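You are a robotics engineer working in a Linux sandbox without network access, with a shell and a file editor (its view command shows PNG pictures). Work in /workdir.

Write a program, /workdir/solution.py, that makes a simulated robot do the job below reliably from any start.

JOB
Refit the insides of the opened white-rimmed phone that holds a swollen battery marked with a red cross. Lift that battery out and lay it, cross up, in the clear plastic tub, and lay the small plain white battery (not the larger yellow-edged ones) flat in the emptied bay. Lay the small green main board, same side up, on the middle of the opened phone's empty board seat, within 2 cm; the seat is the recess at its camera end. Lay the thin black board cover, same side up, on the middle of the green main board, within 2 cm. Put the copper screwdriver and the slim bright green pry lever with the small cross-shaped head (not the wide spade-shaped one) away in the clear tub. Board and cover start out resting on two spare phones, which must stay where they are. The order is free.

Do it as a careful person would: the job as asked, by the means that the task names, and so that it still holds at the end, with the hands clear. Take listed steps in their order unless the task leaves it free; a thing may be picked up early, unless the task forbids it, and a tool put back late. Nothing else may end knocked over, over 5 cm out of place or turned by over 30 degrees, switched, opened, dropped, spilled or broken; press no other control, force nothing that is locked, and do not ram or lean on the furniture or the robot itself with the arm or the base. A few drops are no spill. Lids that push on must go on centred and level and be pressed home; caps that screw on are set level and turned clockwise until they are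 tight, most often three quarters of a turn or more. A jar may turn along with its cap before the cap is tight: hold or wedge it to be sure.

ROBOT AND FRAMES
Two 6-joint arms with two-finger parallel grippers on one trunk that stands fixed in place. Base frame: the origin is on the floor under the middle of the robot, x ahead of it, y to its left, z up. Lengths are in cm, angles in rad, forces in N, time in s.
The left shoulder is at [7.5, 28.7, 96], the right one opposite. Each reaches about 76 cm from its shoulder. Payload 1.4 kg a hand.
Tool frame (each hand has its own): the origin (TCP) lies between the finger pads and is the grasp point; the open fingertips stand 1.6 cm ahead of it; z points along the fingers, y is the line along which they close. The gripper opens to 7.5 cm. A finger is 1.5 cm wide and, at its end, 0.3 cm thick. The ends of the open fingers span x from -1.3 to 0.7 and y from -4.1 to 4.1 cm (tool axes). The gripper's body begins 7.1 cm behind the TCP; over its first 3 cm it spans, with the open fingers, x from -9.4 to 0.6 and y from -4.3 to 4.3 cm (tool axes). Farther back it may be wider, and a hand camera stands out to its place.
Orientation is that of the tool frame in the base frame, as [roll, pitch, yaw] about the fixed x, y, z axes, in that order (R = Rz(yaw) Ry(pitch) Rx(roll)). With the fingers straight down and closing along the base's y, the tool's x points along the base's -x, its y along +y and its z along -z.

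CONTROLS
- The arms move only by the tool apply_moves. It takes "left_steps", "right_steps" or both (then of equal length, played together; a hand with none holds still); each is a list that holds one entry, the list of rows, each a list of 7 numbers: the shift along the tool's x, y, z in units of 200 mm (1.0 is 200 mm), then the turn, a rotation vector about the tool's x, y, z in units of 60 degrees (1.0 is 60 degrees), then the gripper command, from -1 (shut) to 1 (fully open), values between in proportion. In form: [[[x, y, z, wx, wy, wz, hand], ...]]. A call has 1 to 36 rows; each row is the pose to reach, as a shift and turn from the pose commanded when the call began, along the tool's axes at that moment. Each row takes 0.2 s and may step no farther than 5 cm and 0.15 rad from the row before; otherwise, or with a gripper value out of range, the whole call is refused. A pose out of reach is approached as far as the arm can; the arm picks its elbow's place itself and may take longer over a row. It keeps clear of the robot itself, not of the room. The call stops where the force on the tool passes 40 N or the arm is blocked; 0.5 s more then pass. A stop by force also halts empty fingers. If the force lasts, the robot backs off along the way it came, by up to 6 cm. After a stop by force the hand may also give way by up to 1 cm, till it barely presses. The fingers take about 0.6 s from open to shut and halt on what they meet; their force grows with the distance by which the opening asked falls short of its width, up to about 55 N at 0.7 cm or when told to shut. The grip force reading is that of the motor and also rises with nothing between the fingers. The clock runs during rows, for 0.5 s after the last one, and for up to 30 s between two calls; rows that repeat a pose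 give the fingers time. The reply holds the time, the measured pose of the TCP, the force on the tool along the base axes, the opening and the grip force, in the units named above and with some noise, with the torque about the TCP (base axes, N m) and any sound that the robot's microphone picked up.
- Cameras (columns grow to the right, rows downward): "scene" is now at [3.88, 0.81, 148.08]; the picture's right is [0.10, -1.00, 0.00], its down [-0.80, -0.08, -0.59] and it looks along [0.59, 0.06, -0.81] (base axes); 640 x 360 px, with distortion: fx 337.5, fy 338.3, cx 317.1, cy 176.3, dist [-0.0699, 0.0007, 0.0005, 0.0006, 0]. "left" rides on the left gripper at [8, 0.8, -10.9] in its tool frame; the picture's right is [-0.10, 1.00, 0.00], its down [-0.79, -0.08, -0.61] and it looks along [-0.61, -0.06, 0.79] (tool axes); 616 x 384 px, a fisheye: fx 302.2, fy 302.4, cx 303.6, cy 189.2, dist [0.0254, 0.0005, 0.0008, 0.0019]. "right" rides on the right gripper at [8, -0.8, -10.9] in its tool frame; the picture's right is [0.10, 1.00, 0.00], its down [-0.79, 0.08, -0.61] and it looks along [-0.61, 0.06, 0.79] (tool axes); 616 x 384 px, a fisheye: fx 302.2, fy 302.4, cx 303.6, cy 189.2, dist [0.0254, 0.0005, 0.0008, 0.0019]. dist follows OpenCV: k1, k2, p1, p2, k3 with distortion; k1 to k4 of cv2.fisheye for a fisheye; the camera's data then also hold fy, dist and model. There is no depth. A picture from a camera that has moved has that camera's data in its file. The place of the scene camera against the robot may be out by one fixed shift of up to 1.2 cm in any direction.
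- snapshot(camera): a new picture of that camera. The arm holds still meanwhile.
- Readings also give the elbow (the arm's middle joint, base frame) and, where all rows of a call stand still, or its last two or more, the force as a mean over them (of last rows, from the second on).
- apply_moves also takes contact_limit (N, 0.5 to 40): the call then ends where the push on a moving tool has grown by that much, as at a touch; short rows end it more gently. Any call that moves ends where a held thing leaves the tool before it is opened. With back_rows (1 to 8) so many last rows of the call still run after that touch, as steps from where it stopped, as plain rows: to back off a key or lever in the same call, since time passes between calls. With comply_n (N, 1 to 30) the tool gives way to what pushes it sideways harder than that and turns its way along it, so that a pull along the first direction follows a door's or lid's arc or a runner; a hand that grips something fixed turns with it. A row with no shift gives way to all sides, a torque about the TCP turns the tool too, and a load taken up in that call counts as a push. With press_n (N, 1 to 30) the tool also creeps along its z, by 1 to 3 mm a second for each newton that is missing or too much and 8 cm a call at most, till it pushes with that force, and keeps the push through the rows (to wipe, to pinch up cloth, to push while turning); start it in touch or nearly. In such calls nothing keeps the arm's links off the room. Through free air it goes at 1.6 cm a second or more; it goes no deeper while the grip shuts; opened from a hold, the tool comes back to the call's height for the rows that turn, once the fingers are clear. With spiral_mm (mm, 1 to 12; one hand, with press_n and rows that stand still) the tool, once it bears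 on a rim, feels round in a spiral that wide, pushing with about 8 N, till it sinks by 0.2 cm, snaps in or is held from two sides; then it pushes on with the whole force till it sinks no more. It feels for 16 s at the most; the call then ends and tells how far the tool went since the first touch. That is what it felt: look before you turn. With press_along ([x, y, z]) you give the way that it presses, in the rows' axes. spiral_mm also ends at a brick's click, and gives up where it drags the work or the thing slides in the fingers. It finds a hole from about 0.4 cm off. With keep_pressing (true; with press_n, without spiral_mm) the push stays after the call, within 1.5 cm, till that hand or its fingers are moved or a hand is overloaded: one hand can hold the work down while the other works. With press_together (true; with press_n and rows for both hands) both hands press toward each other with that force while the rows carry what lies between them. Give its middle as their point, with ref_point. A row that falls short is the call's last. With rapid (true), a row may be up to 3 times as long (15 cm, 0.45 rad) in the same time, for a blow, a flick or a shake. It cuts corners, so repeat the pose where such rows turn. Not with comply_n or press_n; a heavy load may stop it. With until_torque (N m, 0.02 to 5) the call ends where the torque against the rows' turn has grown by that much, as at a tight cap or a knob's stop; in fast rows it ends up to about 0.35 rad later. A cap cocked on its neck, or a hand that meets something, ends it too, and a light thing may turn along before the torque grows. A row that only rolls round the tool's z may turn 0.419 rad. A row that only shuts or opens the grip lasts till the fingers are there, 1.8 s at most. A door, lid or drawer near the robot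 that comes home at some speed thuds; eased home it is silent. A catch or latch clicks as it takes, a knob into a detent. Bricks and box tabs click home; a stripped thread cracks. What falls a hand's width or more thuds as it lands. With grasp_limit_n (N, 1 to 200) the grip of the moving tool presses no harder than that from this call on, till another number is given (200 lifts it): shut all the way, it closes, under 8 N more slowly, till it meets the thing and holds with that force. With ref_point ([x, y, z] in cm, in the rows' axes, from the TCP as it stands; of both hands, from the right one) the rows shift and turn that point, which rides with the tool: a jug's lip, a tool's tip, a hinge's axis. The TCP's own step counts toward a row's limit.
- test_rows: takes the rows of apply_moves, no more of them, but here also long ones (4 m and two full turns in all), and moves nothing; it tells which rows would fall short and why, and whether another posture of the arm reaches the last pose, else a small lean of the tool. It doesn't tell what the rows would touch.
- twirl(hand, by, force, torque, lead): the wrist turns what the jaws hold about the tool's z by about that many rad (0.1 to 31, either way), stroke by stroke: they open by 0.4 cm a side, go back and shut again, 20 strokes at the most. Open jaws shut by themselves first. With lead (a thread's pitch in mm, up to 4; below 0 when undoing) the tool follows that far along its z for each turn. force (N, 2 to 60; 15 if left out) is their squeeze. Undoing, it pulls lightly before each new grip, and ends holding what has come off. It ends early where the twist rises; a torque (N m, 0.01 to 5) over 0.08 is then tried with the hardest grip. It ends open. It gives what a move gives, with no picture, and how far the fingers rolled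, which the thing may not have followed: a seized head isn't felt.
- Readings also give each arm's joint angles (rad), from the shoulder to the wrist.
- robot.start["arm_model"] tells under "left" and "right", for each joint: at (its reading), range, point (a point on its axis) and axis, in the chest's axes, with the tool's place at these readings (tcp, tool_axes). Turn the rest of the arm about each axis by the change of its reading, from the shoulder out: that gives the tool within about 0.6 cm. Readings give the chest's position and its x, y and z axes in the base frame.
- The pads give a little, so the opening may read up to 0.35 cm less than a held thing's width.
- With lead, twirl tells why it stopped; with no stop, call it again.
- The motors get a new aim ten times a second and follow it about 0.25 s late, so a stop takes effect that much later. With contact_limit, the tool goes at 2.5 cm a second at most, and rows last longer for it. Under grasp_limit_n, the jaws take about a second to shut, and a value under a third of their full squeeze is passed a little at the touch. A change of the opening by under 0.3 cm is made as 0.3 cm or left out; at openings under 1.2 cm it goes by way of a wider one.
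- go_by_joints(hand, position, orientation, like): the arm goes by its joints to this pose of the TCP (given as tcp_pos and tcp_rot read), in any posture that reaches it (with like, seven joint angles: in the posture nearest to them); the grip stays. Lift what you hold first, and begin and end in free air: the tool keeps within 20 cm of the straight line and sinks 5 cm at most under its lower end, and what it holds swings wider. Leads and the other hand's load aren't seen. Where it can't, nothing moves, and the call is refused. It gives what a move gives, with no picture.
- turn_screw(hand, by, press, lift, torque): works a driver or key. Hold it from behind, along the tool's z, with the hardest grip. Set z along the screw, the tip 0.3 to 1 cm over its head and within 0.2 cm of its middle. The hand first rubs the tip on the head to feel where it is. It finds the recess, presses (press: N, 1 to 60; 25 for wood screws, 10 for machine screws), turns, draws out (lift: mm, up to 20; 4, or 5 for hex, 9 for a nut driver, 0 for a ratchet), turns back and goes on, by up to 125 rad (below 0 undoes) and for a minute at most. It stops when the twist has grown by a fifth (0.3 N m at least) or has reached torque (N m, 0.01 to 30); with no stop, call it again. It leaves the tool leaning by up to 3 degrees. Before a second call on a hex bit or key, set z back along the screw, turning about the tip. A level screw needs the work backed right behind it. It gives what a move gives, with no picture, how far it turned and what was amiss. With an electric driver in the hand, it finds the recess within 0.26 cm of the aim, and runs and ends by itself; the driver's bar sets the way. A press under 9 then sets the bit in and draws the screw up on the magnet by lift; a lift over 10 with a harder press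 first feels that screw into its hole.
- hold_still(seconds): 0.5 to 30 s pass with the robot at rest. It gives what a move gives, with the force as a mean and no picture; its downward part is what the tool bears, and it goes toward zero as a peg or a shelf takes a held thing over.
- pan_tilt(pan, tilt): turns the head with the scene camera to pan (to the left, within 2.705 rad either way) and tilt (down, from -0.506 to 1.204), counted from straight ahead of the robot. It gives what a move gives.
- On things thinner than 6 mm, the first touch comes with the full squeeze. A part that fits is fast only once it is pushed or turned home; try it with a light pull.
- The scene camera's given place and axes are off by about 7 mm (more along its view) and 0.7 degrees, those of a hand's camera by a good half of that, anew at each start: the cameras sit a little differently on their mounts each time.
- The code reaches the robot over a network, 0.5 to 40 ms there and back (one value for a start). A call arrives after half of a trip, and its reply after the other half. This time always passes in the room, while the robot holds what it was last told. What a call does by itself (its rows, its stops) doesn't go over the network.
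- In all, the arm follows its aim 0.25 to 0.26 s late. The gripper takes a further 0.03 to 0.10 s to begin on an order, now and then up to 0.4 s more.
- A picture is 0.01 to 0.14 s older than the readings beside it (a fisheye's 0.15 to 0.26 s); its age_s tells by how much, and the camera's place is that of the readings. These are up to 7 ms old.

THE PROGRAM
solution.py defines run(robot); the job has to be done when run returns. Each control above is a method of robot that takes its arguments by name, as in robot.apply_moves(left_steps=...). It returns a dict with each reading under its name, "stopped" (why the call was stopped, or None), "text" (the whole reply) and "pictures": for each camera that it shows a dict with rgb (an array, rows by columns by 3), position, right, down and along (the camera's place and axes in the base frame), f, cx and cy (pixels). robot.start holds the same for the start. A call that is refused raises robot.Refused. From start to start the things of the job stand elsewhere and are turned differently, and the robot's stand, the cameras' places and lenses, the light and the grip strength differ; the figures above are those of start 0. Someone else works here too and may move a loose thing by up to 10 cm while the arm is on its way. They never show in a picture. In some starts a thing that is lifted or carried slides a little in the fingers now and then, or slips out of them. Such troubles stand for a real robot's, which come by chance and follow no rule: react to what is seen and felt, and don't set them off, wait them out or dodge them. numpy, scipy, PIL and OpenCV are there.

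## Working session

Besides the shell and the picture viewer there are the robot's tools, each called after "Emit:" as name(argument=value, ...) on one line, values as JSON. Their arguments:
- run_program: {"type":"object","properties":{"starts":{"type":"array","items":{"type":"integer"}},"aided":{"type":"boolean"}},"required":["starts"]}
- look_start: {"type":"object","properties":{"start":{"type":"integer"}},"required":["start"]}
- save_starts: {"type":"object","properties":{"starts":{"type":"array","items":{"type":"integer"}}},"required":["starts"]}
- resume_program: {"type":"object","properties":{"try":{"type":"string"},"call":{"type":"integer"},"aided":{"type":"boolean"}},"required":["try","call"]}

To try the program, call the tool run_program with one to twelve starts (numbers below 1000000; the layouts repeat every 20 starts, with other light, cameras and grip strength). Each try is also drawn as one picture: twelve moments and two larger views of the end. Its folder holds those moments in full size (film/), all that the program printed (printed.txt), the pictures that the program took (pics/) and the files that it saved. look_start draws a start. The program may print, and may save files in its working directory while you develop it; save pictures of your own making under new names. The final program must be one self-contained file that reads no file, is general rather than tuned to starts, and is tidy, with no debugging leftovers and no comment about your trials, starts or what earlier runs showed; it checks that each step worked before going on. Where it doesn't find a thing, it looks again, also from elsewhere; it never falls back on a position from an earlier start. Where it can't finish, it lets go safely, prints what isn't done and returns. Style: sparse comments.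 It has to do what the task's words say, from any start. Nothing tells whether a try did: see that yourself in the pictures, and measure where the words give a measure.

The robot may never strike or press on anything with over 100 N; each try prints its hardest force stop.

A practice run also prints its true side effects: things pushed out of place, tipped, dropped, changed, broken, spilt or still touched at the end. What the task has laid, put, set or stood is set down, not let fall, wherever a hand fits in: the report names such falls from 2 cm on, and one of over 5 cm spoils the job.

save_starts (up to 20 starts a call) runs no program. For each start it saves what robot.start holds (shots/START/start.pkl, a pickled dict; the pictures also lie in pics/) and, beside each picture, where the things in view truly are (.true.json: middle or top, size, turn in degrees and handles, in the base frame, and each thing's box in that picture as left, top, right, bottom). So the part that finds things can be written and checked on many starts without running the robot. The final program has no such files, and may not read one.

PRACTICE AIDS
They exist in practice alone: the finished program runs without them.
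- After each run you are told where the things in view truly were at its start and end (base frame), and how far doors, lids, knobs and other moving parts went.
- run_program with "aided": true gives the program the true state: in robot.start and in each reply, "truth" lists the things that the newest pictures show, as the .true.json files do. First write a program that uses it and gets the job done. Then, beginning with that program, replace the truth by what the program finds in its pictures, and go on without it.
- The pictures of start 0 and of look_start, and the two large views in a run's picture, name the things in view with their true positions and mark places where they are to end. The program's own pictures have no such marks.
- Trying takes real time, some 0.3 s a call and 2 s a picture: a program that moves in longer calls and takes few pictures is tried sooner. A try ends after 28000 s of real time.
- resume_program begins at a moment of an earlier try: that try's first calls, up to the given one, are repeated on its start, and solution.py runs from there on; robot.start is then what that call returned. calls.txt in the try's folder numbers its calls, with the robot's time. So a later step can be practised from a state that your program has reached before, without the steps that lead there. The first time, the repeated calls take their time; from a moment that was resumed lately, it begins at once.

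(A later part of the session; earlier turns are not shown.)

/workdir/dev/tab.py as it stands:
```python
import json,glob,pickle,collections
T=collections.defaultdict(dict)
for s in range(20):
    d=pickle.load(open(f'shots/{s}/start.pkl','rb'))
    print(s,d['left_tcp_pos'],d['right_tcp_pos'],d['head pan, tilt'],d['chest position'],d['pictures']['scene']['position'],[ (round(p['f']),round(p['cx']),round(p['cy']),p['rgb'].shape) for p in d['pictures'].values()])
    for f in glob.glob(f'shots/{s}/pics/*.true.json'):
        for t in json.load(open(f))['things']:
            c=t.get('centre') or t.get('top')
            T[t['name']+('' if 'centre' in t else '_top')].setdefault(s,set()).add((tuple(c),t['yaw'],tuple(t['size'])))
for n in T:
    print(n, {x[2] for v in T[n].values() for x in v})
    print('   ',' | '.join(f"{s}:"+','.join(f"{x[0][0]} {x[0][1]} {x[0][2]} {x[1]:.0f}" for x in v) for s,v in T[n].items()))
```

View /workdir/pics/m.png

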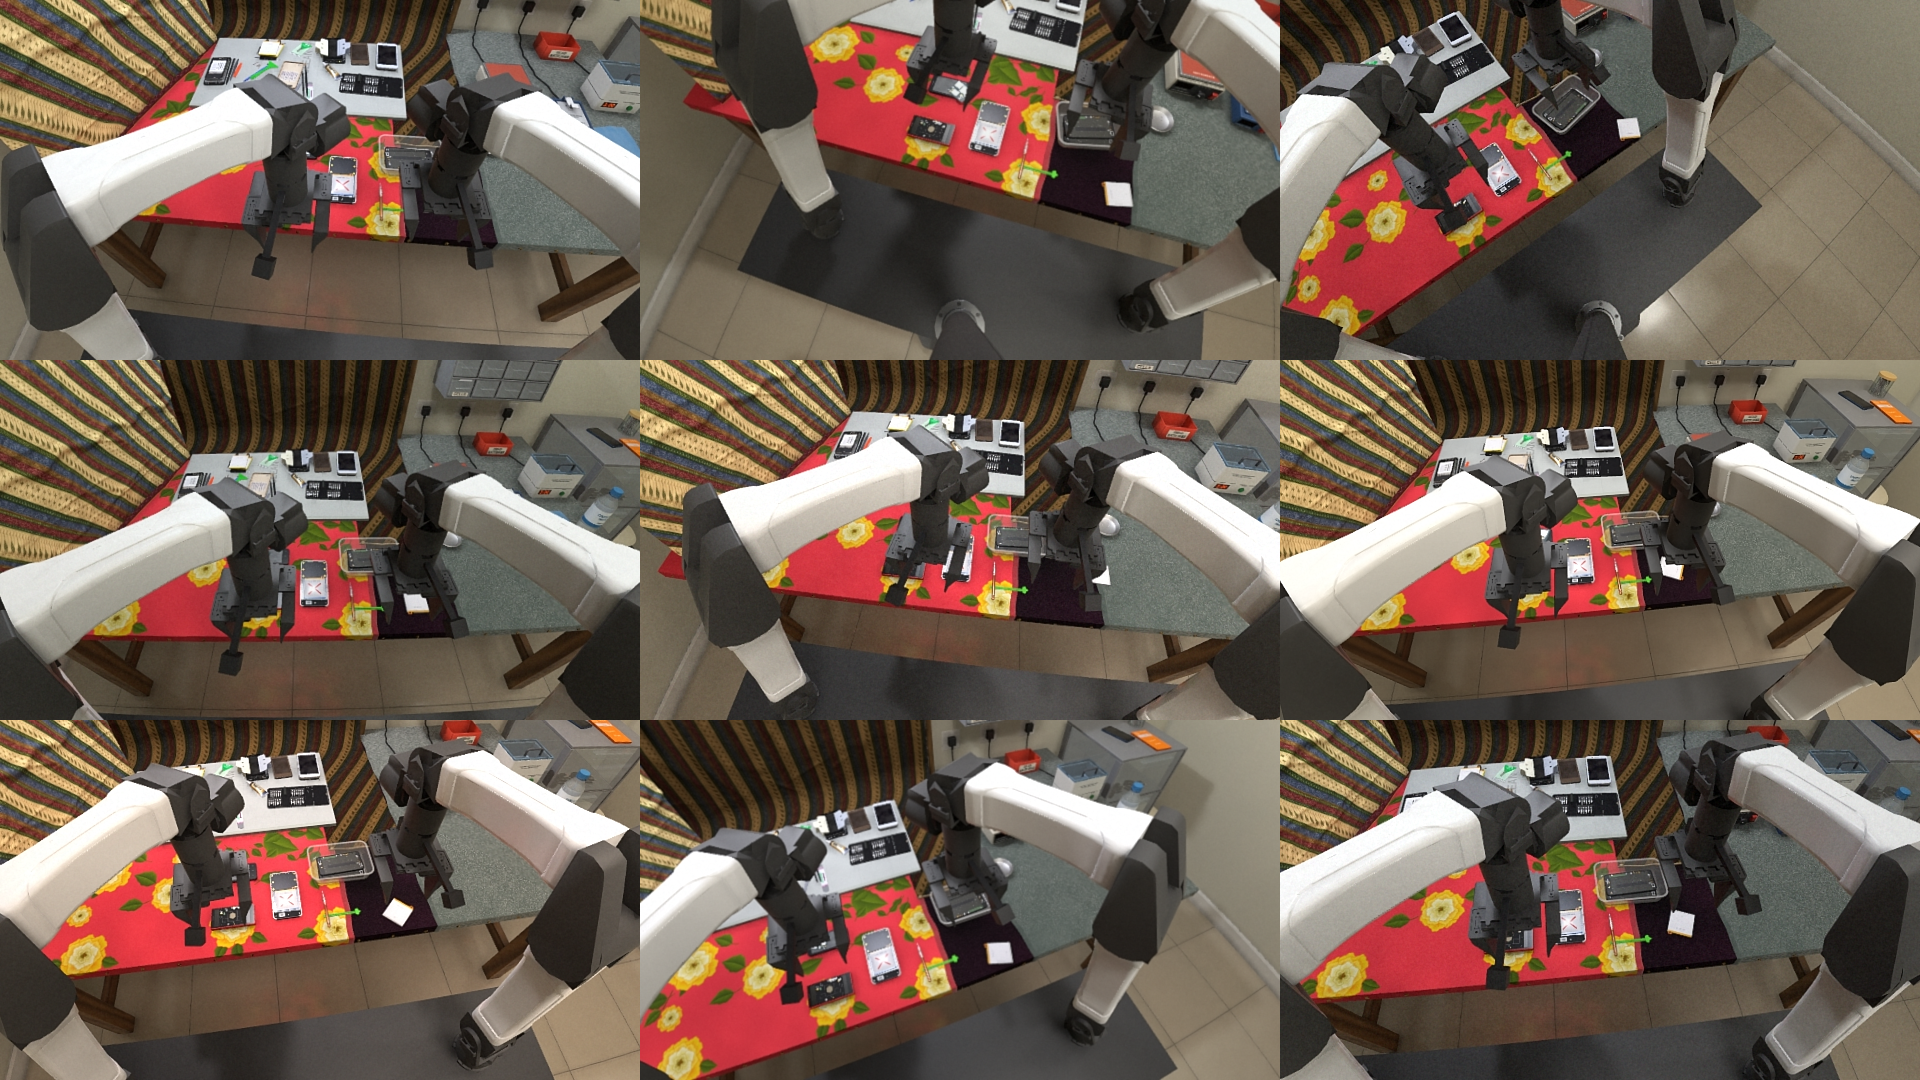

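```bash
cd /workdir && sed -i "s/t\['yaw'\]/t.get('yaw',999)/; s/tuple(t\['size'\])/tuple(t.get('size',[]))/" dev/tab.py && python3 dev/tab.py | cut -c1-900
```

```text
0 [26.01, 8.1, 99.16] [29.69, -15.42, 99.13] [0.096, 0.941] [0.0, 0.0, 95.99] [  3.88   0.81 148.08] [(338, 317, 176, (360, 640, 3)), (302, 304, 189, (384, 616, 3)), (302, 304, 189, (384, 616, 3))]
1 [30.81, 13.07, 99.13] [30.51, -13.24, 99.13] [0.276, 1.201] [0.0, 0.0, 96.01] [  1.49   1.72 146.14] [(310, 317, 176, (360, 640, 3)), (302, 304, 189, (384, 616, 3)), (302, 304, 189, (384, 616, 3))]
2 [26.89, 5.25, 99.2] [33.25, -21.34, 99.15] [-0.639, 1.189] [0.02, -0.01, 96.0] [  0.56  -3.84 146.22] [(287, 317, 176, (360, 640, 3)), (302, 304, 189, (384, 616, 3)), (302, 304, 189, (384, 616, 3))]
3 [25.9, 8.87, 99.16] [29.21, -16.03, 99.18] [-0.026, 0.845] [0.0, 0.01, 96.0] [  4.58  -0.25 148.93] [(300, 317, 176, (360, 640, 3)), (302, 304, 189, (384, 616, 3)), (302, 304, 189, (384, 616, 3))]
4 [26.2, 8.1, 99.16] [29.75, -14.73, 99.06] [0.113, 0.972] [0.02, 0.01, 96.0] [  3.62   0.94 147.81] [(304, 317, 176, (360, 640, 3)), (302, 304, 189, (384, 616, 3)), (302, 304, 189, (384, 616, 3))]
5 [26.13, 7.6, 99.19] [28.65, -17.04, 99.16] [-0.108, 0.918] [-0.01, -0.01, 96.0] [  4.03  -0.94 148.27] [(302, 317, 176, (360, 640, 3)), (302, 304, 189, (384, 616, 3)), (302, 304, 189, (384, 616, 3))]
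6 [31.54, 11.25, 99.14] [32.18, -22.67, 99.14] [-0.148, 0.99] [0.0, -0.0, 96.0] [  3.45  -1.2  147.66] [(318, 317, 176, (360, 640, 3)), (302, 304, 189, (384, 616, 3)), (302, 304, 189, (384, 616, 3))]
7 [30.77, 12.77, 99.19] [29.5, -15.39, 101.72] [-0.353, 0.949] [0.01, -0.0, 96.01] [  3.33  -2.92 147.99] [(287, 317, 176, (360, 640, 3)), (302, 304, 189, (384, 616, 3)), (302, 304, 189, (384, 616, 3))]
8 [26.59, 6.54, 99.18] [32.73, -22.02, 99.13] [-0.12, 0.983] [0.01, 0.01, 95.99] [  3.53  -0.99 147.72] [(336, 317, 176, (360, 640, 3)), (302, 304, 189, (384, 616, 3)), (302, 304, 189, (384, 616, 3))]
9 [29.07, 16.64, 99.23] [25.35, -9.87, 101.27] [0.429, 1.178] [0.02, -0.01, 96.01] [  1.34   2.72 146.28] [(278, 317, 176, (360, 640, 3)), (302, 304, 189, (384, 616, 3)), (302, 304, 189, (384, 616, 3))]
10 [26.38, 7.33, 99.16] [27.35, -19.14, 102.4] [-0.105, 1.014] [-0.01, 0.01, 96.01] [  3.3   -0.84 147.47] [(299, 317, 176, (360, 640, 3)), (302, 304, 189, (384, 616, 3)), (302, 304, 189, (384, 616, 3))]
11 [26.49, 6.95, 99.15] [32.29, -22.86, 99.18] [0.112, 1.023] [-0.01, -0.01, 95.99] [  3.21   0.88 147.39] [(310, 317, 176, (360, 640, 3)), (302, 304, 189, (384, 616, 3)), (302, 304, 189, (384, 616, 3))]
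12 [25.78, 8.77, 99.14] [30.87, -12.38, 99.13] [-0.01, 1.201] [0.0, 0.0, 96.0] [ 1.7200e+00 -7.0000e-02  1.4614e+02] [(281, 317, 176, (360, 640, 3)), (302, 304, 189, (384, 616, 3)), (302, 304, 189, (384, 616, 3))]
13 [27.23, 0.7, 99.32] [29.1, -30.6, 103.29] [-0.082, 1.161] [0.0, 0.01, 95.99] [  2.06  -0.54 146.39] [(273, 317, 176, (360, 640, 3)), (302, 304, 189, (384, 616, 3)), (302, 304, 189, (384, 616, 3))]
14 [27.21, 2.57, 99.2] [28.99, -30.32, 99.09] [-0.028, 0.895] [-0.01, 0.0, 96.0] [  4.23  -0.24 148.47] [(296, 317, 176, (360, 640, 3)), (302, 304, 189, (384, 616, 3)), (302, 304, 189, (384, 616, 3))]
15 [26.05, 7.95, 102.61] [30.99, -12.06, 99.15] [-0.021, 1.127] [0.0, 0.0, 96.02] [  2.38  -0.15 146.63] [(291, 317, 176, (360, 640, 3)), (302, 304, 189, (384, 616, 3)), (302, 304, 189, (384, 616, 3))]
16 [26.74, 6.27, 99.26] [32.89, -21.86, 99.18] [-0.098, 1.086] [-0.0, -0.01, 96.0] [  2.71  -0.71 146.91] [(286, 317, 176, (360, 640, 3)), (302, 304, 189, (384, 616, 3)), (302, 304, 189, (384, 616, 3))]
17 [25.86, 9.3, 102.55] [28.68, -17.07, 99.12] [-0.117, 1.0] [0.01, -0.0, 96.0] [  3.41  -0.94 147.59] [(298, 317, 176, (360, 640, 3)), (302, 304, 189, (384, 616, 3)), (302, 304, 189, (384, 616, 3))]
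18 [30.0, 14.27, 99.14] [26.55, -6.54, 99.14] [0.003, 1.0] [0.0, 0.01, 96.01] [3.4700e+00 2.0000e-02 1.4759e+02] [(329, 317, 176, (360, 640, 3)), (302, 304, 189, (384, 616, 3)), (302, 304, 189, (384, 616, 3))]
19 [27.35, 0.04, 99.27] [27.55, -28.1, 99.07] [-0.429, 1.147] [0.0, 0.01, 95.98] [  1.6   -2.83 146.5 ] [(324, 317, 176, (360, 640, 3)), (302, 304, 189, (384, 616, 3)), (302, 304, 189, (384, 616, 3))]
screwdriver {(0.7, 0.8, 10.8)}
    0:50.6 -10.0 76.5 -92 | 1:35.6 -5.0 76.5 -92 | 2:35.6 -10.0 76.5 -92 | 3:45.6 -10.0 76.5 -92 | 4:40.6 -5.0 76.5 -92 | 5:45.6 -10.0 76.5 -92 | 6:45.6 -10.0 76.5 -92 | 7:35.6 -5.0 76.5 -92 | 8:40.6 -10.0 76.5 -92 | 9:40.6 0.0 76.5 -92 | 10:40.6 -10.0 76.5 -92 | 11:40.6 -10.0 76.5 -92 | 12:30.6 -5.0 76.5 -92 | 13:35.6 -20.0 76.5 -92 | 14:45.6 -20.0 76.5 -92 | 15:45.6 -5.0 76.5 -92 | 16:40.6 -10.0 76.5 -92 | 17:45.6 -10.0 76.5 -92 | 18:40.6 0.0 76.5 -92 | 19:30.6 -15.0 76.5 -92
parts tub {(17.4, 12.4, 4.0)}
    0:63.7 -17.9 78.0 90 | 1:47.3 -19.1 78.0 -77 | 2:44.9 -26.0 78.0 102 | 3:58.0 -16.0 78.0 -90 | 4:53.0 -11.0 78.0 -90 | 5:58.0 -16.0 78.0 -90 | 6:58.0 -16.0 78.0 -90 | 7:47.6 -21.2 78.0 90 | 8:53.0 -16.0 78.0 -90 | 9:53.0 -6.0 78.0 -90 | 10:51.6 -25.6 78.0 104 | 11:53.0 -16.0 78.0 -90 | 12:43.0 -11.0 78.0 -90 | 13:48.0 -26.0 78.0 -90 | 14:58.0 -26.0 78.0 -90 | 15:58.0 -11.0 78.0 -90 | 16:51.0 -19.1 78.0 1 | 17:58.0 -16.0 78.0 -90 | 18:53.0 -6.0 78.0 -90 | 19:43.0 -21.0 78.0 -90
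pry lever {(1.9, 9.8, 0.5)}
    0:48.0 -14.0 76.2 0 | 1:33.0 -9.0 76.2 0 | 2:33.0 -14.0 76.2 0 | 3:43.0 -14.0 76.2 0 | 4:38.0 -9.0 76.2 0 | 5:43.0 -14.0 76.2 0 | 6:43.0 -14.0 76.2 0 | 7:33.0 -9.0 76.2 0 | 8:38.0 -14.0 76.2 0 | 9:38.0 -4.0 76.2 0 | 10:38.0 -14.0 76.2 0 | 11:38.0 -14.0 76.2 0 | 12:28.0 -9.0 76.2 0 | 13:33.0 -24.0 76.2 0 | 14:43.0 -24.0 76.2 0 | 15:43.0 -9.0 76.2 0 | 16:38.0 -14.0 76.2 0 | 17:43.0 -14.0 76.2 0 | 18:38.0 -4.0 76.2 0 | 19:28.0 -19.0 76.2 0
swollen battery {(5.8, 6.9, 0.8)}
    0:54.3 -0.1 76.8 -90 | 1:39.4 4.9 76.8 -90 | 2:39.3 -0.1 76.8 -90 | 3:49.3 -0.1 76.8 -90 | 4:44.4 4.9 76.8 -90 | 5:49.3 -0.1 76.8 -90 | 6:49.3 -0.1 76.8 -90 | 7:39.4 4.9 76.8 -90 | 8:44.3 -0.1 76.8 -90 | 9:44.4 9.9 76.8 -90 | 10:44.3 -0.1 76.8 -90 | 11:44.3 -0.1 76.8 -90 | 12:34.4 4.9 76.8 -90 | 13:39.3 -10.1 76.8 -90 | 14:49.3 -10.1 76.8 -90 | 15:49.4 4.9 76.8 -90 | 16:44.3 -0.1 76.8 -90 | 17:49.3 -0.1 76.8 -90 | 18:44.4 9.9 76.8 -90 | 19:34.3 -5.1 76.8 -90
parts tub_top {(14.6, 9.6)}
    0:63.7 -17.9 76.4 90 | 1:47.3 -19.1 76.4 -77 | 2:44.9 -26.0 76.4 102 | 3:58.0 -16.0 76.4 -90 | 4:53.0 -11.0 76.4 -90 | 5:58.0 -16.0 76.4 -90 | 6:58.0 -16.0 76.4 -90 | 7:47.6 -21.2 76.4 90 | 8:53.0 -16.0 76.4 -90 | 9:53.0 -6.0 76.4 -90 | 10:51.6 -25.6 76.4 104 | 11:53.0 -16.0 76.4 -90 | 12:43.0 -11.0 76.4 -90 | 13:48.0 -26.0 76.4 -90 | 14:58.0 -26.0 76.4 -90 | 15:58.0 -11.0 76.4 -90 | 16:51.0 -19.1 76.4 1 | 17:58.0 -16.0 76.4 -90 | 18:53.0 -6.0 76.4 -90 | 19:43.0 -21.0 76.4 -90
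spare battery {(5.8, 6.9, 0.4)}
    0:52.4 -31.5 76.2 4 | 1:32.3 -28.6 76.2 13 | 2:29.2 -36.1 76.2 60 | 3:44.4 -27.0 76.2 90 | 4:44.9 -32.5 76.2 -3 | 5:45.8 -25.2 76.2 155 | 6:41.5 -28.7 76.2 -135 | 7:30.4 -24.3 76.2 -18 | 8:41.1 -26.8 76.2 68 | 9:39.5 -18.9 76.2 -129 | 10:36.8 -28.7 76.2 173 | 11:41.4 -31.3 76.2 5 | 12:38.8 -25.7 76.2 84 | 13:33.6 -36.9 76.2 -160 | 14:49.8 -41.6 76.2 -168 | 15:41.7 -28.6 76.2 24 | 16:47.1 -34.8 76.2 32 | 17:49.2 -33.7 76.2 57 | 18:34.9 -17.1 76.2 98 | 19:26.3 -32.9 76.2 -55
battery bay_top {(6.4, 6.8)}
    0:54.1 -0.1 76.4 -90 | 1:39.1 4.9 76.4 -90 | 2:39.1 -0.1 76.4 -90 | 3:49.1 -0.1 76.4 -90 | 4:44.1 4.9 76.4 -90 | 5:49.1 -0.1 76.4 -90 | 6:49.1 -0.1 76.4 -90 | 7:39.1 4.9 76.4 -90 | 8:44.1 -0.1 76.4 -90 | 9:44.1 9.9 76.4 -90 | 10:44.1 -0.1 76.4 -90 | 11:44.1 -0.1 76.4 -90 | 12:34.1 4.9 76.4 -90 | 13:39.1 -10.1 76.4 -90 | 14:49.1 -10.1 76.4 -90 | 15:49.1 4.9 76.4 -90 | 16:44.1 -0.1 76.4 -90 | 17:49.1 -0.1 76.4 -90 | 18:44.1 9.9 76.4 -90 | 19:34.1 -5.1 76.4 -90
main board {(5.4, 5.0, 0.2)}
    0:65.7 10.5 77.1 -153 | 1:49.4 15.1 77.1 63 | 2:50.4 9.8 77.1 150 | 3:59.3 15.8 77.1 165 | 4:56.0 16.0 77.1 100 | 5:60.8 11.0 77.1 71 | 6:61.1 16.5 77.1 6 | 7:50.9 20.2 77.1 163 | 8:54.4 9.8 77.1 137 | 9:55.1 25.3 77.1 146 | 10:55.1 13.5 77.1 -142 | 11:55.7 9.7 77.1 158 | 12:45.9 15.6 77.1 165 | 13:50.7 -0.1 77.1 -155 | 14:60.0 -0.4 77.1 63 | 15:59.1 21.8 77.1 -81 | 16:54.5 12.1 77.1 110 | 17:60.0 16.0 77.1 -137 | 18:56.1 26.3 77.1 5 | 19:45.6 4.5 77.1 -35
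board cover seat_top {(7.1, 5.7)}
    0:60.4 0.0 76.5 -90 | 1:45.4 5.0 76.5 -90 | 2:45.4 0.0 76.5 -90 | 3:55.4 0.0 76.5 -90 | 4:50.4 5.0 76.5 -90 | 5:55.4 0.0 76.5 -90 | 6:55.4 0.0 76.5 -90 | 7:45.4 5.0 76.5 -90 | 8:50.4 0.0 76.5 -90 | 9:50.4 10.0 76.5 -90 | 10:50.4 0.0 76.5 -90 | 11:50.4 0.0 76.5 -90 | 12:40.4 5.0 76.5 -90 | 13:45.4 -10.0 76.5 -90 | 14:55.4 -10.0 76.5 -90 | 15:55.4 5.0 76.5 -90 | 16:50.4 0.0 76.5 -90 | 17:55.4 0.0 76.5 -90 | 18:50.4 10.0 76.5 -90 | 19:40.4 -5.0 76.5 -90
board cover {(6.9, 5.4, 0.1)}
    0:51.0 14.0 77.1 -90 | 1:36.0 19.0 77.1 -90 | 2:36.0 14.0 77.1 -90 | 3:46.0 14.0 77.1 -90 | 4:41.0 19.0 77.1 -90 | 5:46.0 14.0 77.1 -90 | 6:46.0 14.0 77.1 -90 | 7:36.0 19.0 77.1 -90 | 8:41.0 14.0 77.1 -90 | 9:41.0 24.0 77.1 -90 | 10:41.0 14.0 77.1 -90 | 11:41.0 14.0 77.1 -90 | 12:31.0 19.0 77.1 -90 | 13:36.0 4.0 77.1 -90 | 14:46.0 4.0 77.1 -90 | 15:46.0 19.0 77.1 -90 | 16:41.0 14.0 77.1 -90 | 17:46.0 14.0 77.1 -90 | 18:41.0 24.0 77.1 -90 | 19:31.0 9.0 77.1 -90
speaker module {(6.9, 1.6, 0.2)}
    0:49.7 0.0 76.6 -90 | 1:34.7 5.0 76.6 -90 | 2:34.7 0.0 76.6 -90 | 3:44.7 0.0 76.6 -90 | 4:39.7 5.0 76.6 -90 | 5:44.7 0.0 76.6 -90 | 6:44.7 0.0 76.6 -90 | 7:34.7 5.0 76.6 -90 | 8:39.7 0.0 76.6 -90 | 9:39.7 10.0 76.6 -90 | 10:39.7 0.0 76.6 -90 | 11:39.7 0.0 76.6 -90 | 12:29.7 5.0 76.6 -90 | 13:34.7 -10.0 76.6 -90 | 14:44.7 -10.0 76.6 -90 | 15:44.7 5.0 76.6 -90 | 16:39.7 0.0 76.6 -90 | 17:44.7 0.0 76.6 -90 | 18:39.7 10.0 76.6 -90 | 19:29.7 -5.0 76.6 -90
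phone {(6.2, 11.4, 1.0)}
    0:51.0 14.0 76.5 0 | 1:36.0 19.0 76.5 0 | 2:36.0 14.0 76.5 0 | 3:46.0 14.0 76.5 0 | 4:41.0 19.0 76.5 0 | 5:46.0 14.0 76.5 0 | 6:46.0 14.0 76.5 0 | 7:36.0 19.0 76.5 0 | 8:41.0 14.0 76.5 0 | 9:41.0 24.0 76.5 0 | 10:41.0 14.0 76.5 0 | 11:41.0 14.0 76.5 0 | 12:31.0 19.0 76.5 0 | 13:36.0 4.0 76.5 0 | 14:46.0 4.0 76.5 0 | 15:46.0 19.0 76.5 0 | 16:41.0 14.0 76.5 0 | 17:46.0 14.0 76.5 0 | 18:41.0 24.0 76.5 0 | 19:31.0 9.0 76.5 0
opened phone {(7.5, 14.8, 0.7)}
    0:56.0 0.0 76.4 -90 | 1:41.0 5.0 76.4 -90 | 2:41.0 0.0 76.4 -90 | 3:51.0 0.0 76.4 -90 | 4:46.0 5.0 76.4 -90 | 5:51.0 0.0 76.4 -90 | 6:51.0 0.0 76.4 -90 | 7:41.0 5.0 76.4 -90 | 8:46.0 0.0 76.4 -90 | 9:46.0 10.0 76.4 -90 | 10:46.0 0.0 76.4 -90 | 11:46.0 0.0 76.4 -90 | 12:36.0 5.0 76.4 -90 | 13:41.0 -10.0 76.4 -90 | 14:51.0 -10.0 76.4 -90 | 15:51.0 5.0 76.4 -90 | 16:46.0 0.0 76.4 -90 | 17:51.0 0.0 76.4 -90 | 18:46.0 10.0 76.4 -90 | 19:36.0 -5.0 76.4 -90
small phone frame {(6.6, 12.8, 0.6)}
    0:63.1 -17.6 77.4 -177,64.6 -17.7 76.7 178 | 1:46.5 -19.5 76.7 11,48.0 -19.3 77.4 16 | 2:44.2 -25.8 77.4 -165,45.7 -25.6 76.7 -170 | 3:57.1 -16.2 76.7 -2,58.6 -16.3 77.4 3 | 4:53.6 -11.3 77.4 3,52.1 -11.2 76.7 -2 | 5:57.1 -16.2 76.7 -2,58.6 -16.3 77.4 3 | 6:57.1 -16.2 76.7 -2,58.6 -16.3 77.4 3 | 7:47.0 -20.9 77.4 -177 | 8:53.6 -16.3 77.4 3,52.1 -16.2 76.7 -2 | 9:52.1 -6.2 76.7 -2 | 10:50.9 -25.5 77.4 -163,52.4 -25.2 76.7 -168 | 11:53.6 -16.3 77.4 3,52.1 -16.2 76.7 -2 | 12:43.6 -11.3 77.4 3,42.1 -11.2 76.7 -2 | 13:47.1 -26.2 76.7 -2 | 14:57.1 -26.2 76.7 -2,58.6 -26.3 77.4 3 | 15:57.1 -11.2 76.7 -2,58.6 -11.3 77.4 3 | 16:51.3 -18.5 77.4 94,51.2 -20.0 76.7 89 | 17:57.1 -16.2 76.7 -2,58.6 -16.3 77.4 3 | 18:53.6 -6.3 77.4 3,52.1 -6.2 76.7 -2 | 19:42.1 -21.2 76.7 -2,43.6 -21.3 77.4 3
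swivel cap {()}
    1:29.7 -5.0 77.0 999 | 2:29.7 -10.0 77.0 999 | 4:34.7 -5.0 77.0 999 | 6:39.7 -10.0 77.0 999 | 7:29.7 -5.0 77.0 999 | 8:34.7 -10.0 77.0 999 | 9:34.7 0.0 77.0 999 | 11:34.7 -10.0 77.0 999 | 12:24.7 -5.0 77.0 999 | 13:29.7 -20.0 77.0 999 | 16:34.7 -10.0 77.0 999 | 18:34.7 0.0 77.0 999 | 19:24.7 -15.0 77.0 999
small phone {(5.9, 11.6, 1.0)}
    3:60.0 13.0 76.5 0 | 5:60.0 13.0 76.5 0 | 7:50.0 18.0 76.5 0 | 9:55.0 23.0 76.5 0 | 10:55.0 13.0 76.5 0 | 13:50.0 3.0 76.5 0 | 14:60.0 3.0 76.5 0 | 15:60.0 18.0 76.5 0 | 17:60.0 13.0 76.5 0
```

```bash
cd /workdir && python3 -c "
import cv2,numpy as np
ims=[cv2.resize(cv2.imread(f'shots/12/pics/000_{c}.png'),None,fx=2,fy=2,interpolation=cv2.INTER_CUBIC) for c in ('left','right')]
cv2.imwrite('pics/m.png',np.vstack(ims))"
```

```text
(no output)
```

View /workdir/pics/m.png

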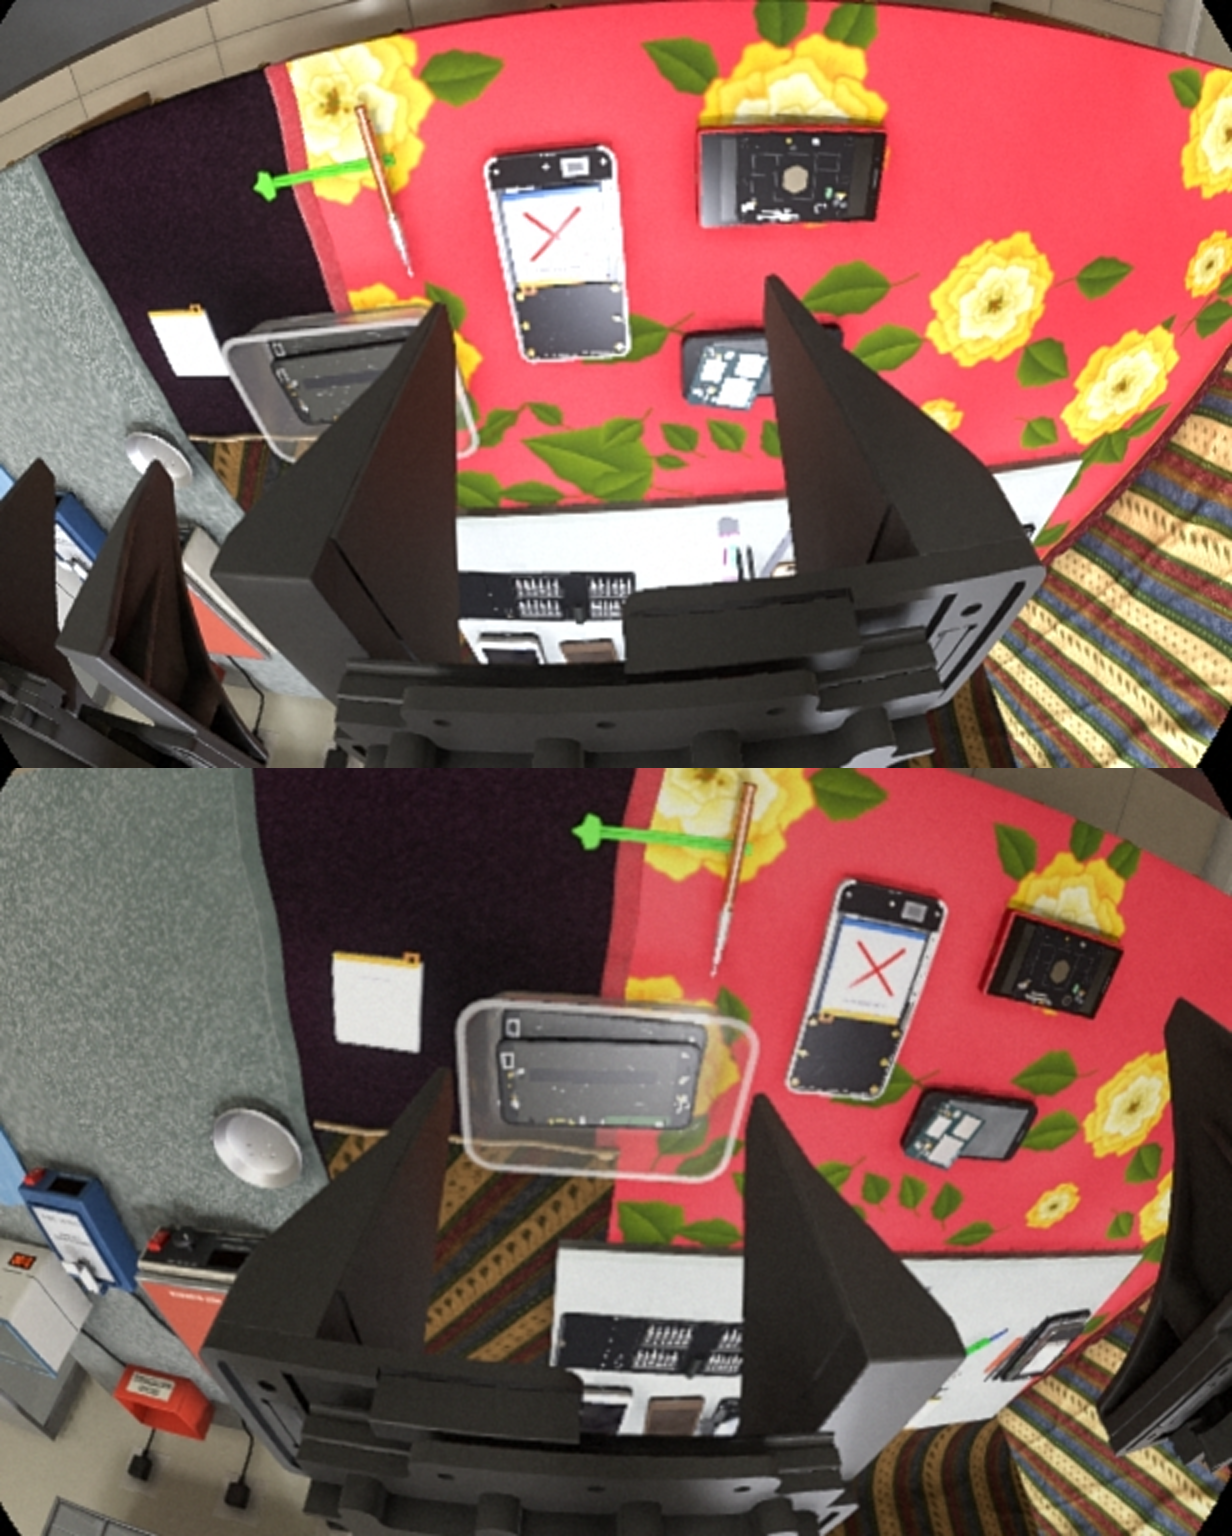

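```bash
cd /workdir && cat > dev/kin.py <<'E'
import numpy as np, cv2
from scipy.spatial.transform import Rotation as Rot
DOWN=np.diag([-1.,1.,-1.])
def rv(v): return cv2.Rodrigues(np.asarray(v,float))[0]
def logR(R): return Rot.from_matrix(R).as_rotvec()
def down(yaw=0.,lean=0.): return rv([0,0,yaw])@rv([0,lean,0])@DOWN
class Kin:
    def __init__(s,m,chest):
        s.at=np.array(m['at']);s.rng=np.array(m['range']);s.pt=np.array(m['point'])+chest;s.ax=np.array(m['axis']);s.tcp=np.array(m['tcp'])+chest;s.R=np.array(m['tool_axes']).T
    def fk(s,q):
        R=np.eye(3);t=np.zeros(3);A=[];P=[]
        for i in range(7):
            A.append(R@s.ax[i]);P.append(R@s.pt[i]+t)
            Ri=rv(s.ax[i]*(q[i]-s.at[i]))
            t=t+R@(s.pt[i]-Ri@s.pt[i]);R=R@Ri
        p=R@s.tcp+t;A=np.array(A);P=np.array(P)
        return p,R@s.R,np.vstack([np.cross(A,p-P).T,A.T]),P
    def ik(s,p,R,q=None):
        q=s.at.copy() if q is None else np.array(q)
        W=np.array([1,1,1,20,20,20.])
        for _ in range(60):
            pp,RR,J,_=s.fk(q);e=np.r_[p-pp,logR(R@RR.T)]*W
            if np.linalg.norm(e)<.02:break
            J=J*W[:,None];d=np.linalg.solve(J.T@J+1*np.eye(7),J.T@e)
            q=np.clip(q+d*min(1,.5/np.abs(d).max()),s.rng[:,0],s.rng[:,1])
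        return q,np.linalg.norm(e)
E
cat > /tmp/a.py <<'E'
import sys;sys.path.insert(0,'dev')
from kin import *
import pickle
d=pickle.load(open('shots/0/start.pkl','rb'))
k=Kin(d['arm_model']['right'],np.array(d['chest position']))
np.set_printoptions(precision=2,suppress=True,linewidth=200)
for z in (78,85,92,100):
  for y in (-40,-28,-10,0,10,20):
    print(z,y,end=': ')
    for x in (22,26,30,40,50,56,61,66,70):
        ok=[a for a in range(-180,181,15) if k.ik(np.array([x,y,z]),down(np.radians(a)))[1]<.1]
        print(x,(min(ok),max(ok)) if ok else None,end=' ')
    print()
print(k.ik(np.array([56,0,78]),down(0)))
print(k.ik(np.array([36,0,78]),down(0)))
print(k.ik(np.array([46,-15,98]),down(0,0.5)),k.ik(np.array([46,-15,98]),down(0,-0.5)))
E
python3 /tmp/a.py
```

```text
78 -40: 22 (-150, 90) 26 (-150, 90) 30 (-135, 90) 40 (-135, 105) 50 (-135, 105) 56 (-120, 105) 61 None 66 None 70 None 
78 -28: 22 (-120, 135) 26 (-120, 135) 30 (-120, 120) 40 (-120, 120) 50 (-120, 120) 56 (-120, 120) 61 (-120, 120) 66 None 70 None 
78 -10: 22 (-75, 165) 26 (-75, 165) 30 (-75, 165) 40 (-90, 150) 50 (-90, 135) 56 (-90, 135) 61 None 66 None 70 None 
78 0: 22 (-180, 180) 26 (-180, 180) 30 (-60, 165) 40 (-75, 150) 50 (-75, 150) 56 None 61 None 66 None 70 None 
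78 10: 22 (-180, 180) 26 (-180, 180) 30 (-180, 180) 40 (-60, 165) 50 None 56 None 61 None 66 None 70 None 
78 20: 22 (-180, 180) 26 (-180, 180) 30 None 40 None 50 None 56 None 61 None 66 None 70 None 
85 -40: 22 (-150, 90) 26 (-150, 90) 30 (-135, 90) 40 (-135, 105) 50 (-135, 105) 56 (-120, 105) 61 None 66 None 70 None 
85 -28: 22 (-120, 135) 26 (-120, 135) 30 (-120, 120) 40 (-120, 120) 50 (-120, 120) 56 (-120, 120) 61 None 66 None 70 None 
85 -10: 22 (-75, 165) 26 (-75, 165) 30 (-75, 165) 40 (-90, 150) 50 (-90, 135) 56 None 61 None 66 None 70 None 
85 0: 22 (-180, 180) 26 (-180, 180) 30 (-60, 165) 40 (-75, 150) 50 (150, 150) 56 None 61 None 66 None 70 None 
85 10: 22 (-180, 180) 26 (-180, 180) 30 (-180, 180) 40 (-60, 165) 50 None 56 None 61 None 66 None 70 None 
85 20: 22 (-180, 180) 26 None 30 None 40 None 50 None 56 None 61 None 66 None 70 None 
92 -40: 22 (-150, 90) 26 (-150, 90) 30 (-135, 90) 40 (-135, 105) 50 (-135, 105) 56 None 61 None 66 None 70 None 
92 -28: 22 (-120, 135) 26 (-120, 135) 30 (-120, 120) 40 (-120, 120) 50 (-120, 120) 56 (-120, 120) 61 None 66 None 70 None 
92 -10: 22 (-75, 165) 26 (-75, 165) 30 (-75, 165) 40 (-90, 150) 50 (-90, 135) 56 None 61 None 66 None 70 None 
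92 0: 22 (-180, 180) 26 (-180, 180) 30 (-60, 165) 40 (-75, 150) 50 None 56 None 61 None 66 None 70 None 
92 10: 22 (-180, 180) 26 (-180, 180) 30 (-180, 180) 40 None 50 None 56 None 61 None 66 None 70 None 
92 20: 22 None 26 None 30 None 40 None 50 None 56 None 61 None 66 None 70 None 
100 -40: 22 (-150, 90) 26 (-150, 90) 30 (-135, 90) 40 (-135, 105) 50 None 56 None 61 None 66 None 70 None 
100 -28: 22 (-120, 135) 26 (-120, 135) 30 (-120, 120) 40 (-120, 120) 50 None 56 None 61 None 66 None 70 None 
100 -10: 22 (-75, 165) 26 (-75, 165) 30 (-75, 165) 40 (-90, 150) 50 None 56 None 61 None 66 None 70 None 
100 0: 22 (-180, 180) 26 (-180, 180) 30 (-60, 165) 40 None 50 None 56 None 61 None 66 None 70 None 
100 10: 22 None 26 None 30 None 40 None 50 None 56 None 61 None 66 None 70 None 
100 20: 22 None 26 None 30 None 40 None 50 None 56 None 61 None 66 None 70 None 
(array([0.5 , 1.57, 0.  , 0.03, 1.48, 1.57, 0.51]), np.float64(7.970448750081128))
(array([0.72, 0.9 , 0.  , 1.34, 0.91, 1.57, 0.72]), np.float64(0.0019358324576952148))
(array([0.28, 0.93, 0.  , 0.6 , 1.39, 1.43, 0.26]), np.float64(18.869627137142235)) (array([0.4 , 0.32, 0.  , 1.48, 0.87, 1.76, 0.35]), np.float64(0.0011214980832746492))
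```

```bash
cd /workdir && cat > /tmp/a.py <<'E'
import sys;sys.path.insert(0,'dev')
from kin import *
import pickle
d=pickle.load(open('shots/0/start.pkl','rb'))
K={h:Kin(d['arm_model'][h],np.array(d['chest position'])) for h in ('left','right')}
np.set_printoptions(precision=2,suppress=True,linewidth=200)
for h,x,y,yaw in [('right',54.3,0,0),('right',49.3,5,0),('right',44.3,10,0),('right',49.3,0,0),('left',60.4,0,0),('left',55.4,-10,0),('left',55.4,0,0),('left',65.7,10.5,27),('left',65.7,10.5,-63),('left',65.7,10.5,-18),('right',63.7,-18,0),('right',58,-11,0)]:
  for z in (78,82,86):
    for l in range(0,60,2):
        q,e=K[h].ik(np.array([x,y,z]),down(np.radians(yaw),-np.radians(l)))
        if e<.1 and q[3]>.3: print(h,x,y,z,yaw,'lean',l,q);break
E
python3 /tmp/a.py
cat > solution.py <<'E'
import pickle,time,os,sys
E
cat dev/kin.py >> solution.py
cat >> solution.py <<'E'
LOG=[]
def run(robot):
    print(os.getcwd(),os.listdir('.'),os.cpu_count(),sys.version, os.path.exists('/workdir/dev'))
    st=robot.start
    cmd={h:(np.array(st[h+'_tcp_pos']),Rot.from_euler('xyz',st[h+'_tcp_rot']).as_matrix()) for h in('left','right')}
    grip={'left':1.,'right':1.}
    def move(**goals):
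        n=2
        for h,(p,R) in goals.items():
            p0,R0=cmd[h];n=max(n,int(np.ceil(max(np.linalg.norm(p-p0)/3,np.linalg.norm(logR(R0.T@R))/.12))))
        a={}
        for h,(p,R) in goals.items():
            p0,R0=cmd[h];d=np.r_[R0.T@(p-p0)/20,logR(R0.T@R)/(np.pi/3)]
            a[h+'_steps']=[[list(map(float,d*min(1,(i+1)/n)))+[grip[h]] for i in range(n+2)]]
            cmd[h]=(np.array(p,float),R)
        t=time.time();r=robot.apply_moves(**a)
        for h,(p,R) in goals.items():
            Rm=Rot.from_euler('xyz',r[h+'_tcp_rot']).as_matrix()
            print(h,p,np.round(np.array(r[h+'_tcp_pos'])-p,2),np.round(np.degrees(logR(Rm@R.T)),1),r[h+'_contact_force'],r['stopped'],list(r['pictures']),round(time.time()-t,2))
        return r
    def snap(c):
        t=time.time();r=robot.snapshot(camera=c);LOG.append(r);print('snap',c,round(time.time()-t,2));return r
    r=move(left=([22,42,100],down(0.3)),right=([22,-45,100],down(-0.3)))
    print(r['text'])
    r=robot.pan_tilt(pan=0,tilt=1.0);print(r['text'],list(r['pictures']))
    r=snap('scene');print(r['text'])
    X,Y=46,0
    for p,yaw,lean in [([X-6,Y-15,96],0,0),([X-4,Y-5,92],0,0.15),([X-2,Y,88],0,0),([X-2,Y,83],0,0),([X-2,Y,80.5],0,0),([X-2,Y,83],0,-.3),([X-2,Y,83],1.57,0),([X-5,Y-10,82],0,0),([X-8,Y-14,82],1.57,0),([X-5,Y-27,83],0,0),([X+5,Y-16,86],0,0)]:
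        move(right=(p,down(yaw,lean)));snap('right')
    move(right=([22,-45,100],down(-0.3)))
    for p,yaw,lean in [([X-4,Y+12,94],0,0),([X-5,Y+14,84],0,0),([X-5,Y+14,80.5],0,0),([X+8,Y+10,84],0,0),([X+8.4,Y+9.8,80.5],-.75,0),([X+4,Y,82],0,-.1)]:
        move(left=(p,down(yaw,lean)));snap('left')
    for g in (.5,0,-.5,-1):
        grip['left']=g;move(left=([X-4,Y+30,90],down(0)));snap('left')
    pickle.dump(LOG,open('log.pkl','wb'))
E
```

```text
right 54.3 0 78 0 lean 22 [0.58 1.3  0.   0.55 0.97 1.78 0.54]
right 54.3 0 82 0 lean 24 [0.58 1.21 0.   0.57 1.   1.8  0.54]
right 54.3 0 86 0 lean 26 [0.59 1.16 0.   0.52 1.07 1.82 0.54]
right 49.3 5 78 0 lean 18 [0.69 1.38 0.   0.38 1.14 1.77 0.67]
right 49.3 5 82 0 lean 20 [0.7  1.3  0.   0.38 1.19 1.79 0.67]
right 49.3 5 86 0 lean 24 [0.71 1.16 0.   0.52 1.14 1.84 0.67]
right 44.3 10 78 0 lean 18 [0.82 1.37 0.   0.39 1.16 1.8  0.79]
right 44.3 10 82 0 lean 20 [0.83 1.32 0.   0.34 1.24 1.83 0.8 ]
right 44.3 10 86 0 lean 24 [0.84 1.19 0.   0.44 1.22 1.88 0.8 ]
right 49.3 0 78 0 lean 10 [0.59 1.32 0.   0.5  1.18 1.67 0.58]
right 49.3 0 82 0 lean 12 [0.6  1.23 0.   0.51 1.23 1.69 0.59]
right 49.3 0 86 0 lean 14 [0.6  1.2  0.   0.41 1.32 1.71 0.59]
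left 60.4 0 78 0 lean 36 [0.56 1.34 0.   0.54 0.71 1.89 0.47]
left 60.4 0 82 0 lean 36 [0.56 1.35 0.   0.36 0.88 1.89 0.47]
left 60.4 0 86 0 lean 38 [0.56 1.3  0.   0.31 0.94 1.91 0.46]
left 55.4 -10 78 0 lean 44 [0.77 1.38 0.   0.51 0.65 2.08 0.61]
left 55.4 -10 82 0 lean 44 [0.77 1.38 0.   0.35 0.81 2.08 0.61]
left 55.4 -10 86 0 lean 48 [0.79 1.22 0.   0.55 0.71 2.12 0.59]
left 55.4 0 78 0 lean 24 [0.57 1.33 0.   0.5  0.96 1.79 0.53]
left 55.4 0 82 0 lean 26 [0.58 1.24 0.   0.53 0.99 1.81 0.53]
left 55.4 0 86 0 lean 28 [0.58 1.19 0.   0.48 1.06 1.83 0.53]
left 65.7 10.5 78 27 lean 44 [0.42 1.42 0.   0.41 0.76 2.14 0.73]
left 65.7 10.5 82 27 lean 46 [0.43 1.33 0.   0.46 0.78 2.17 0.72]
left 65.7 10.5 86 27 lean 48 [0.43 1.28 0.   0.42 0.84 2.19 0.71]
left 65.7 10.5 78 -63 lean 44 [ 0.21  1.42  0.    0.42  0.75  1.   -0.72]
left 65.7 10.5 82 -63 lean 46 [ 0.2   1.32  0.    0.48  0.77  0.98 -0.71]
left 65.7 10.5 86 -63 lean 48 [ 0.2   1.27  0.    0.43  0.84  0.95 -0.7 ]
left 65.7 10.5 78 -18 lean 34 [0.32 1.36 0.   0.5  0.69 1.57 0.  ]
left 65.7 10.5 82 -18 lean 36 [0.32 1.24 0.   0.59 0.68 1.57 0.  ]
left 65.7 10.5 86 -18 lean 38 [0.32 1.17 0.   0.6  0.72 1.57 0.  ]
right 63.7 -18 78 0 lean 24 [0.21 1.42 0.   0.32 0.99 1.66 0.2 ]
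right 63.7 -18 82 0 lean 26 [0.22 1.28 0.   0.44 0.97 1.67 0.2 ]
right 63.7 -18 86 0 lean 28 [0.22 1.22 0.   0.42 1.02 1.67 0.19]
right 58 -11 78 0 lean 16 [0.35 1.37 0.   0.39 1.11 1.67 0.34]
right 58 -11 82 0 lean 18 [0.36 1.26 0.   0.46 1.13 1.68 0.34]
right 58 -11 86 0 lean 20 [0.36 1.22 0.   0.4  1.2  1.69 0.34]
```

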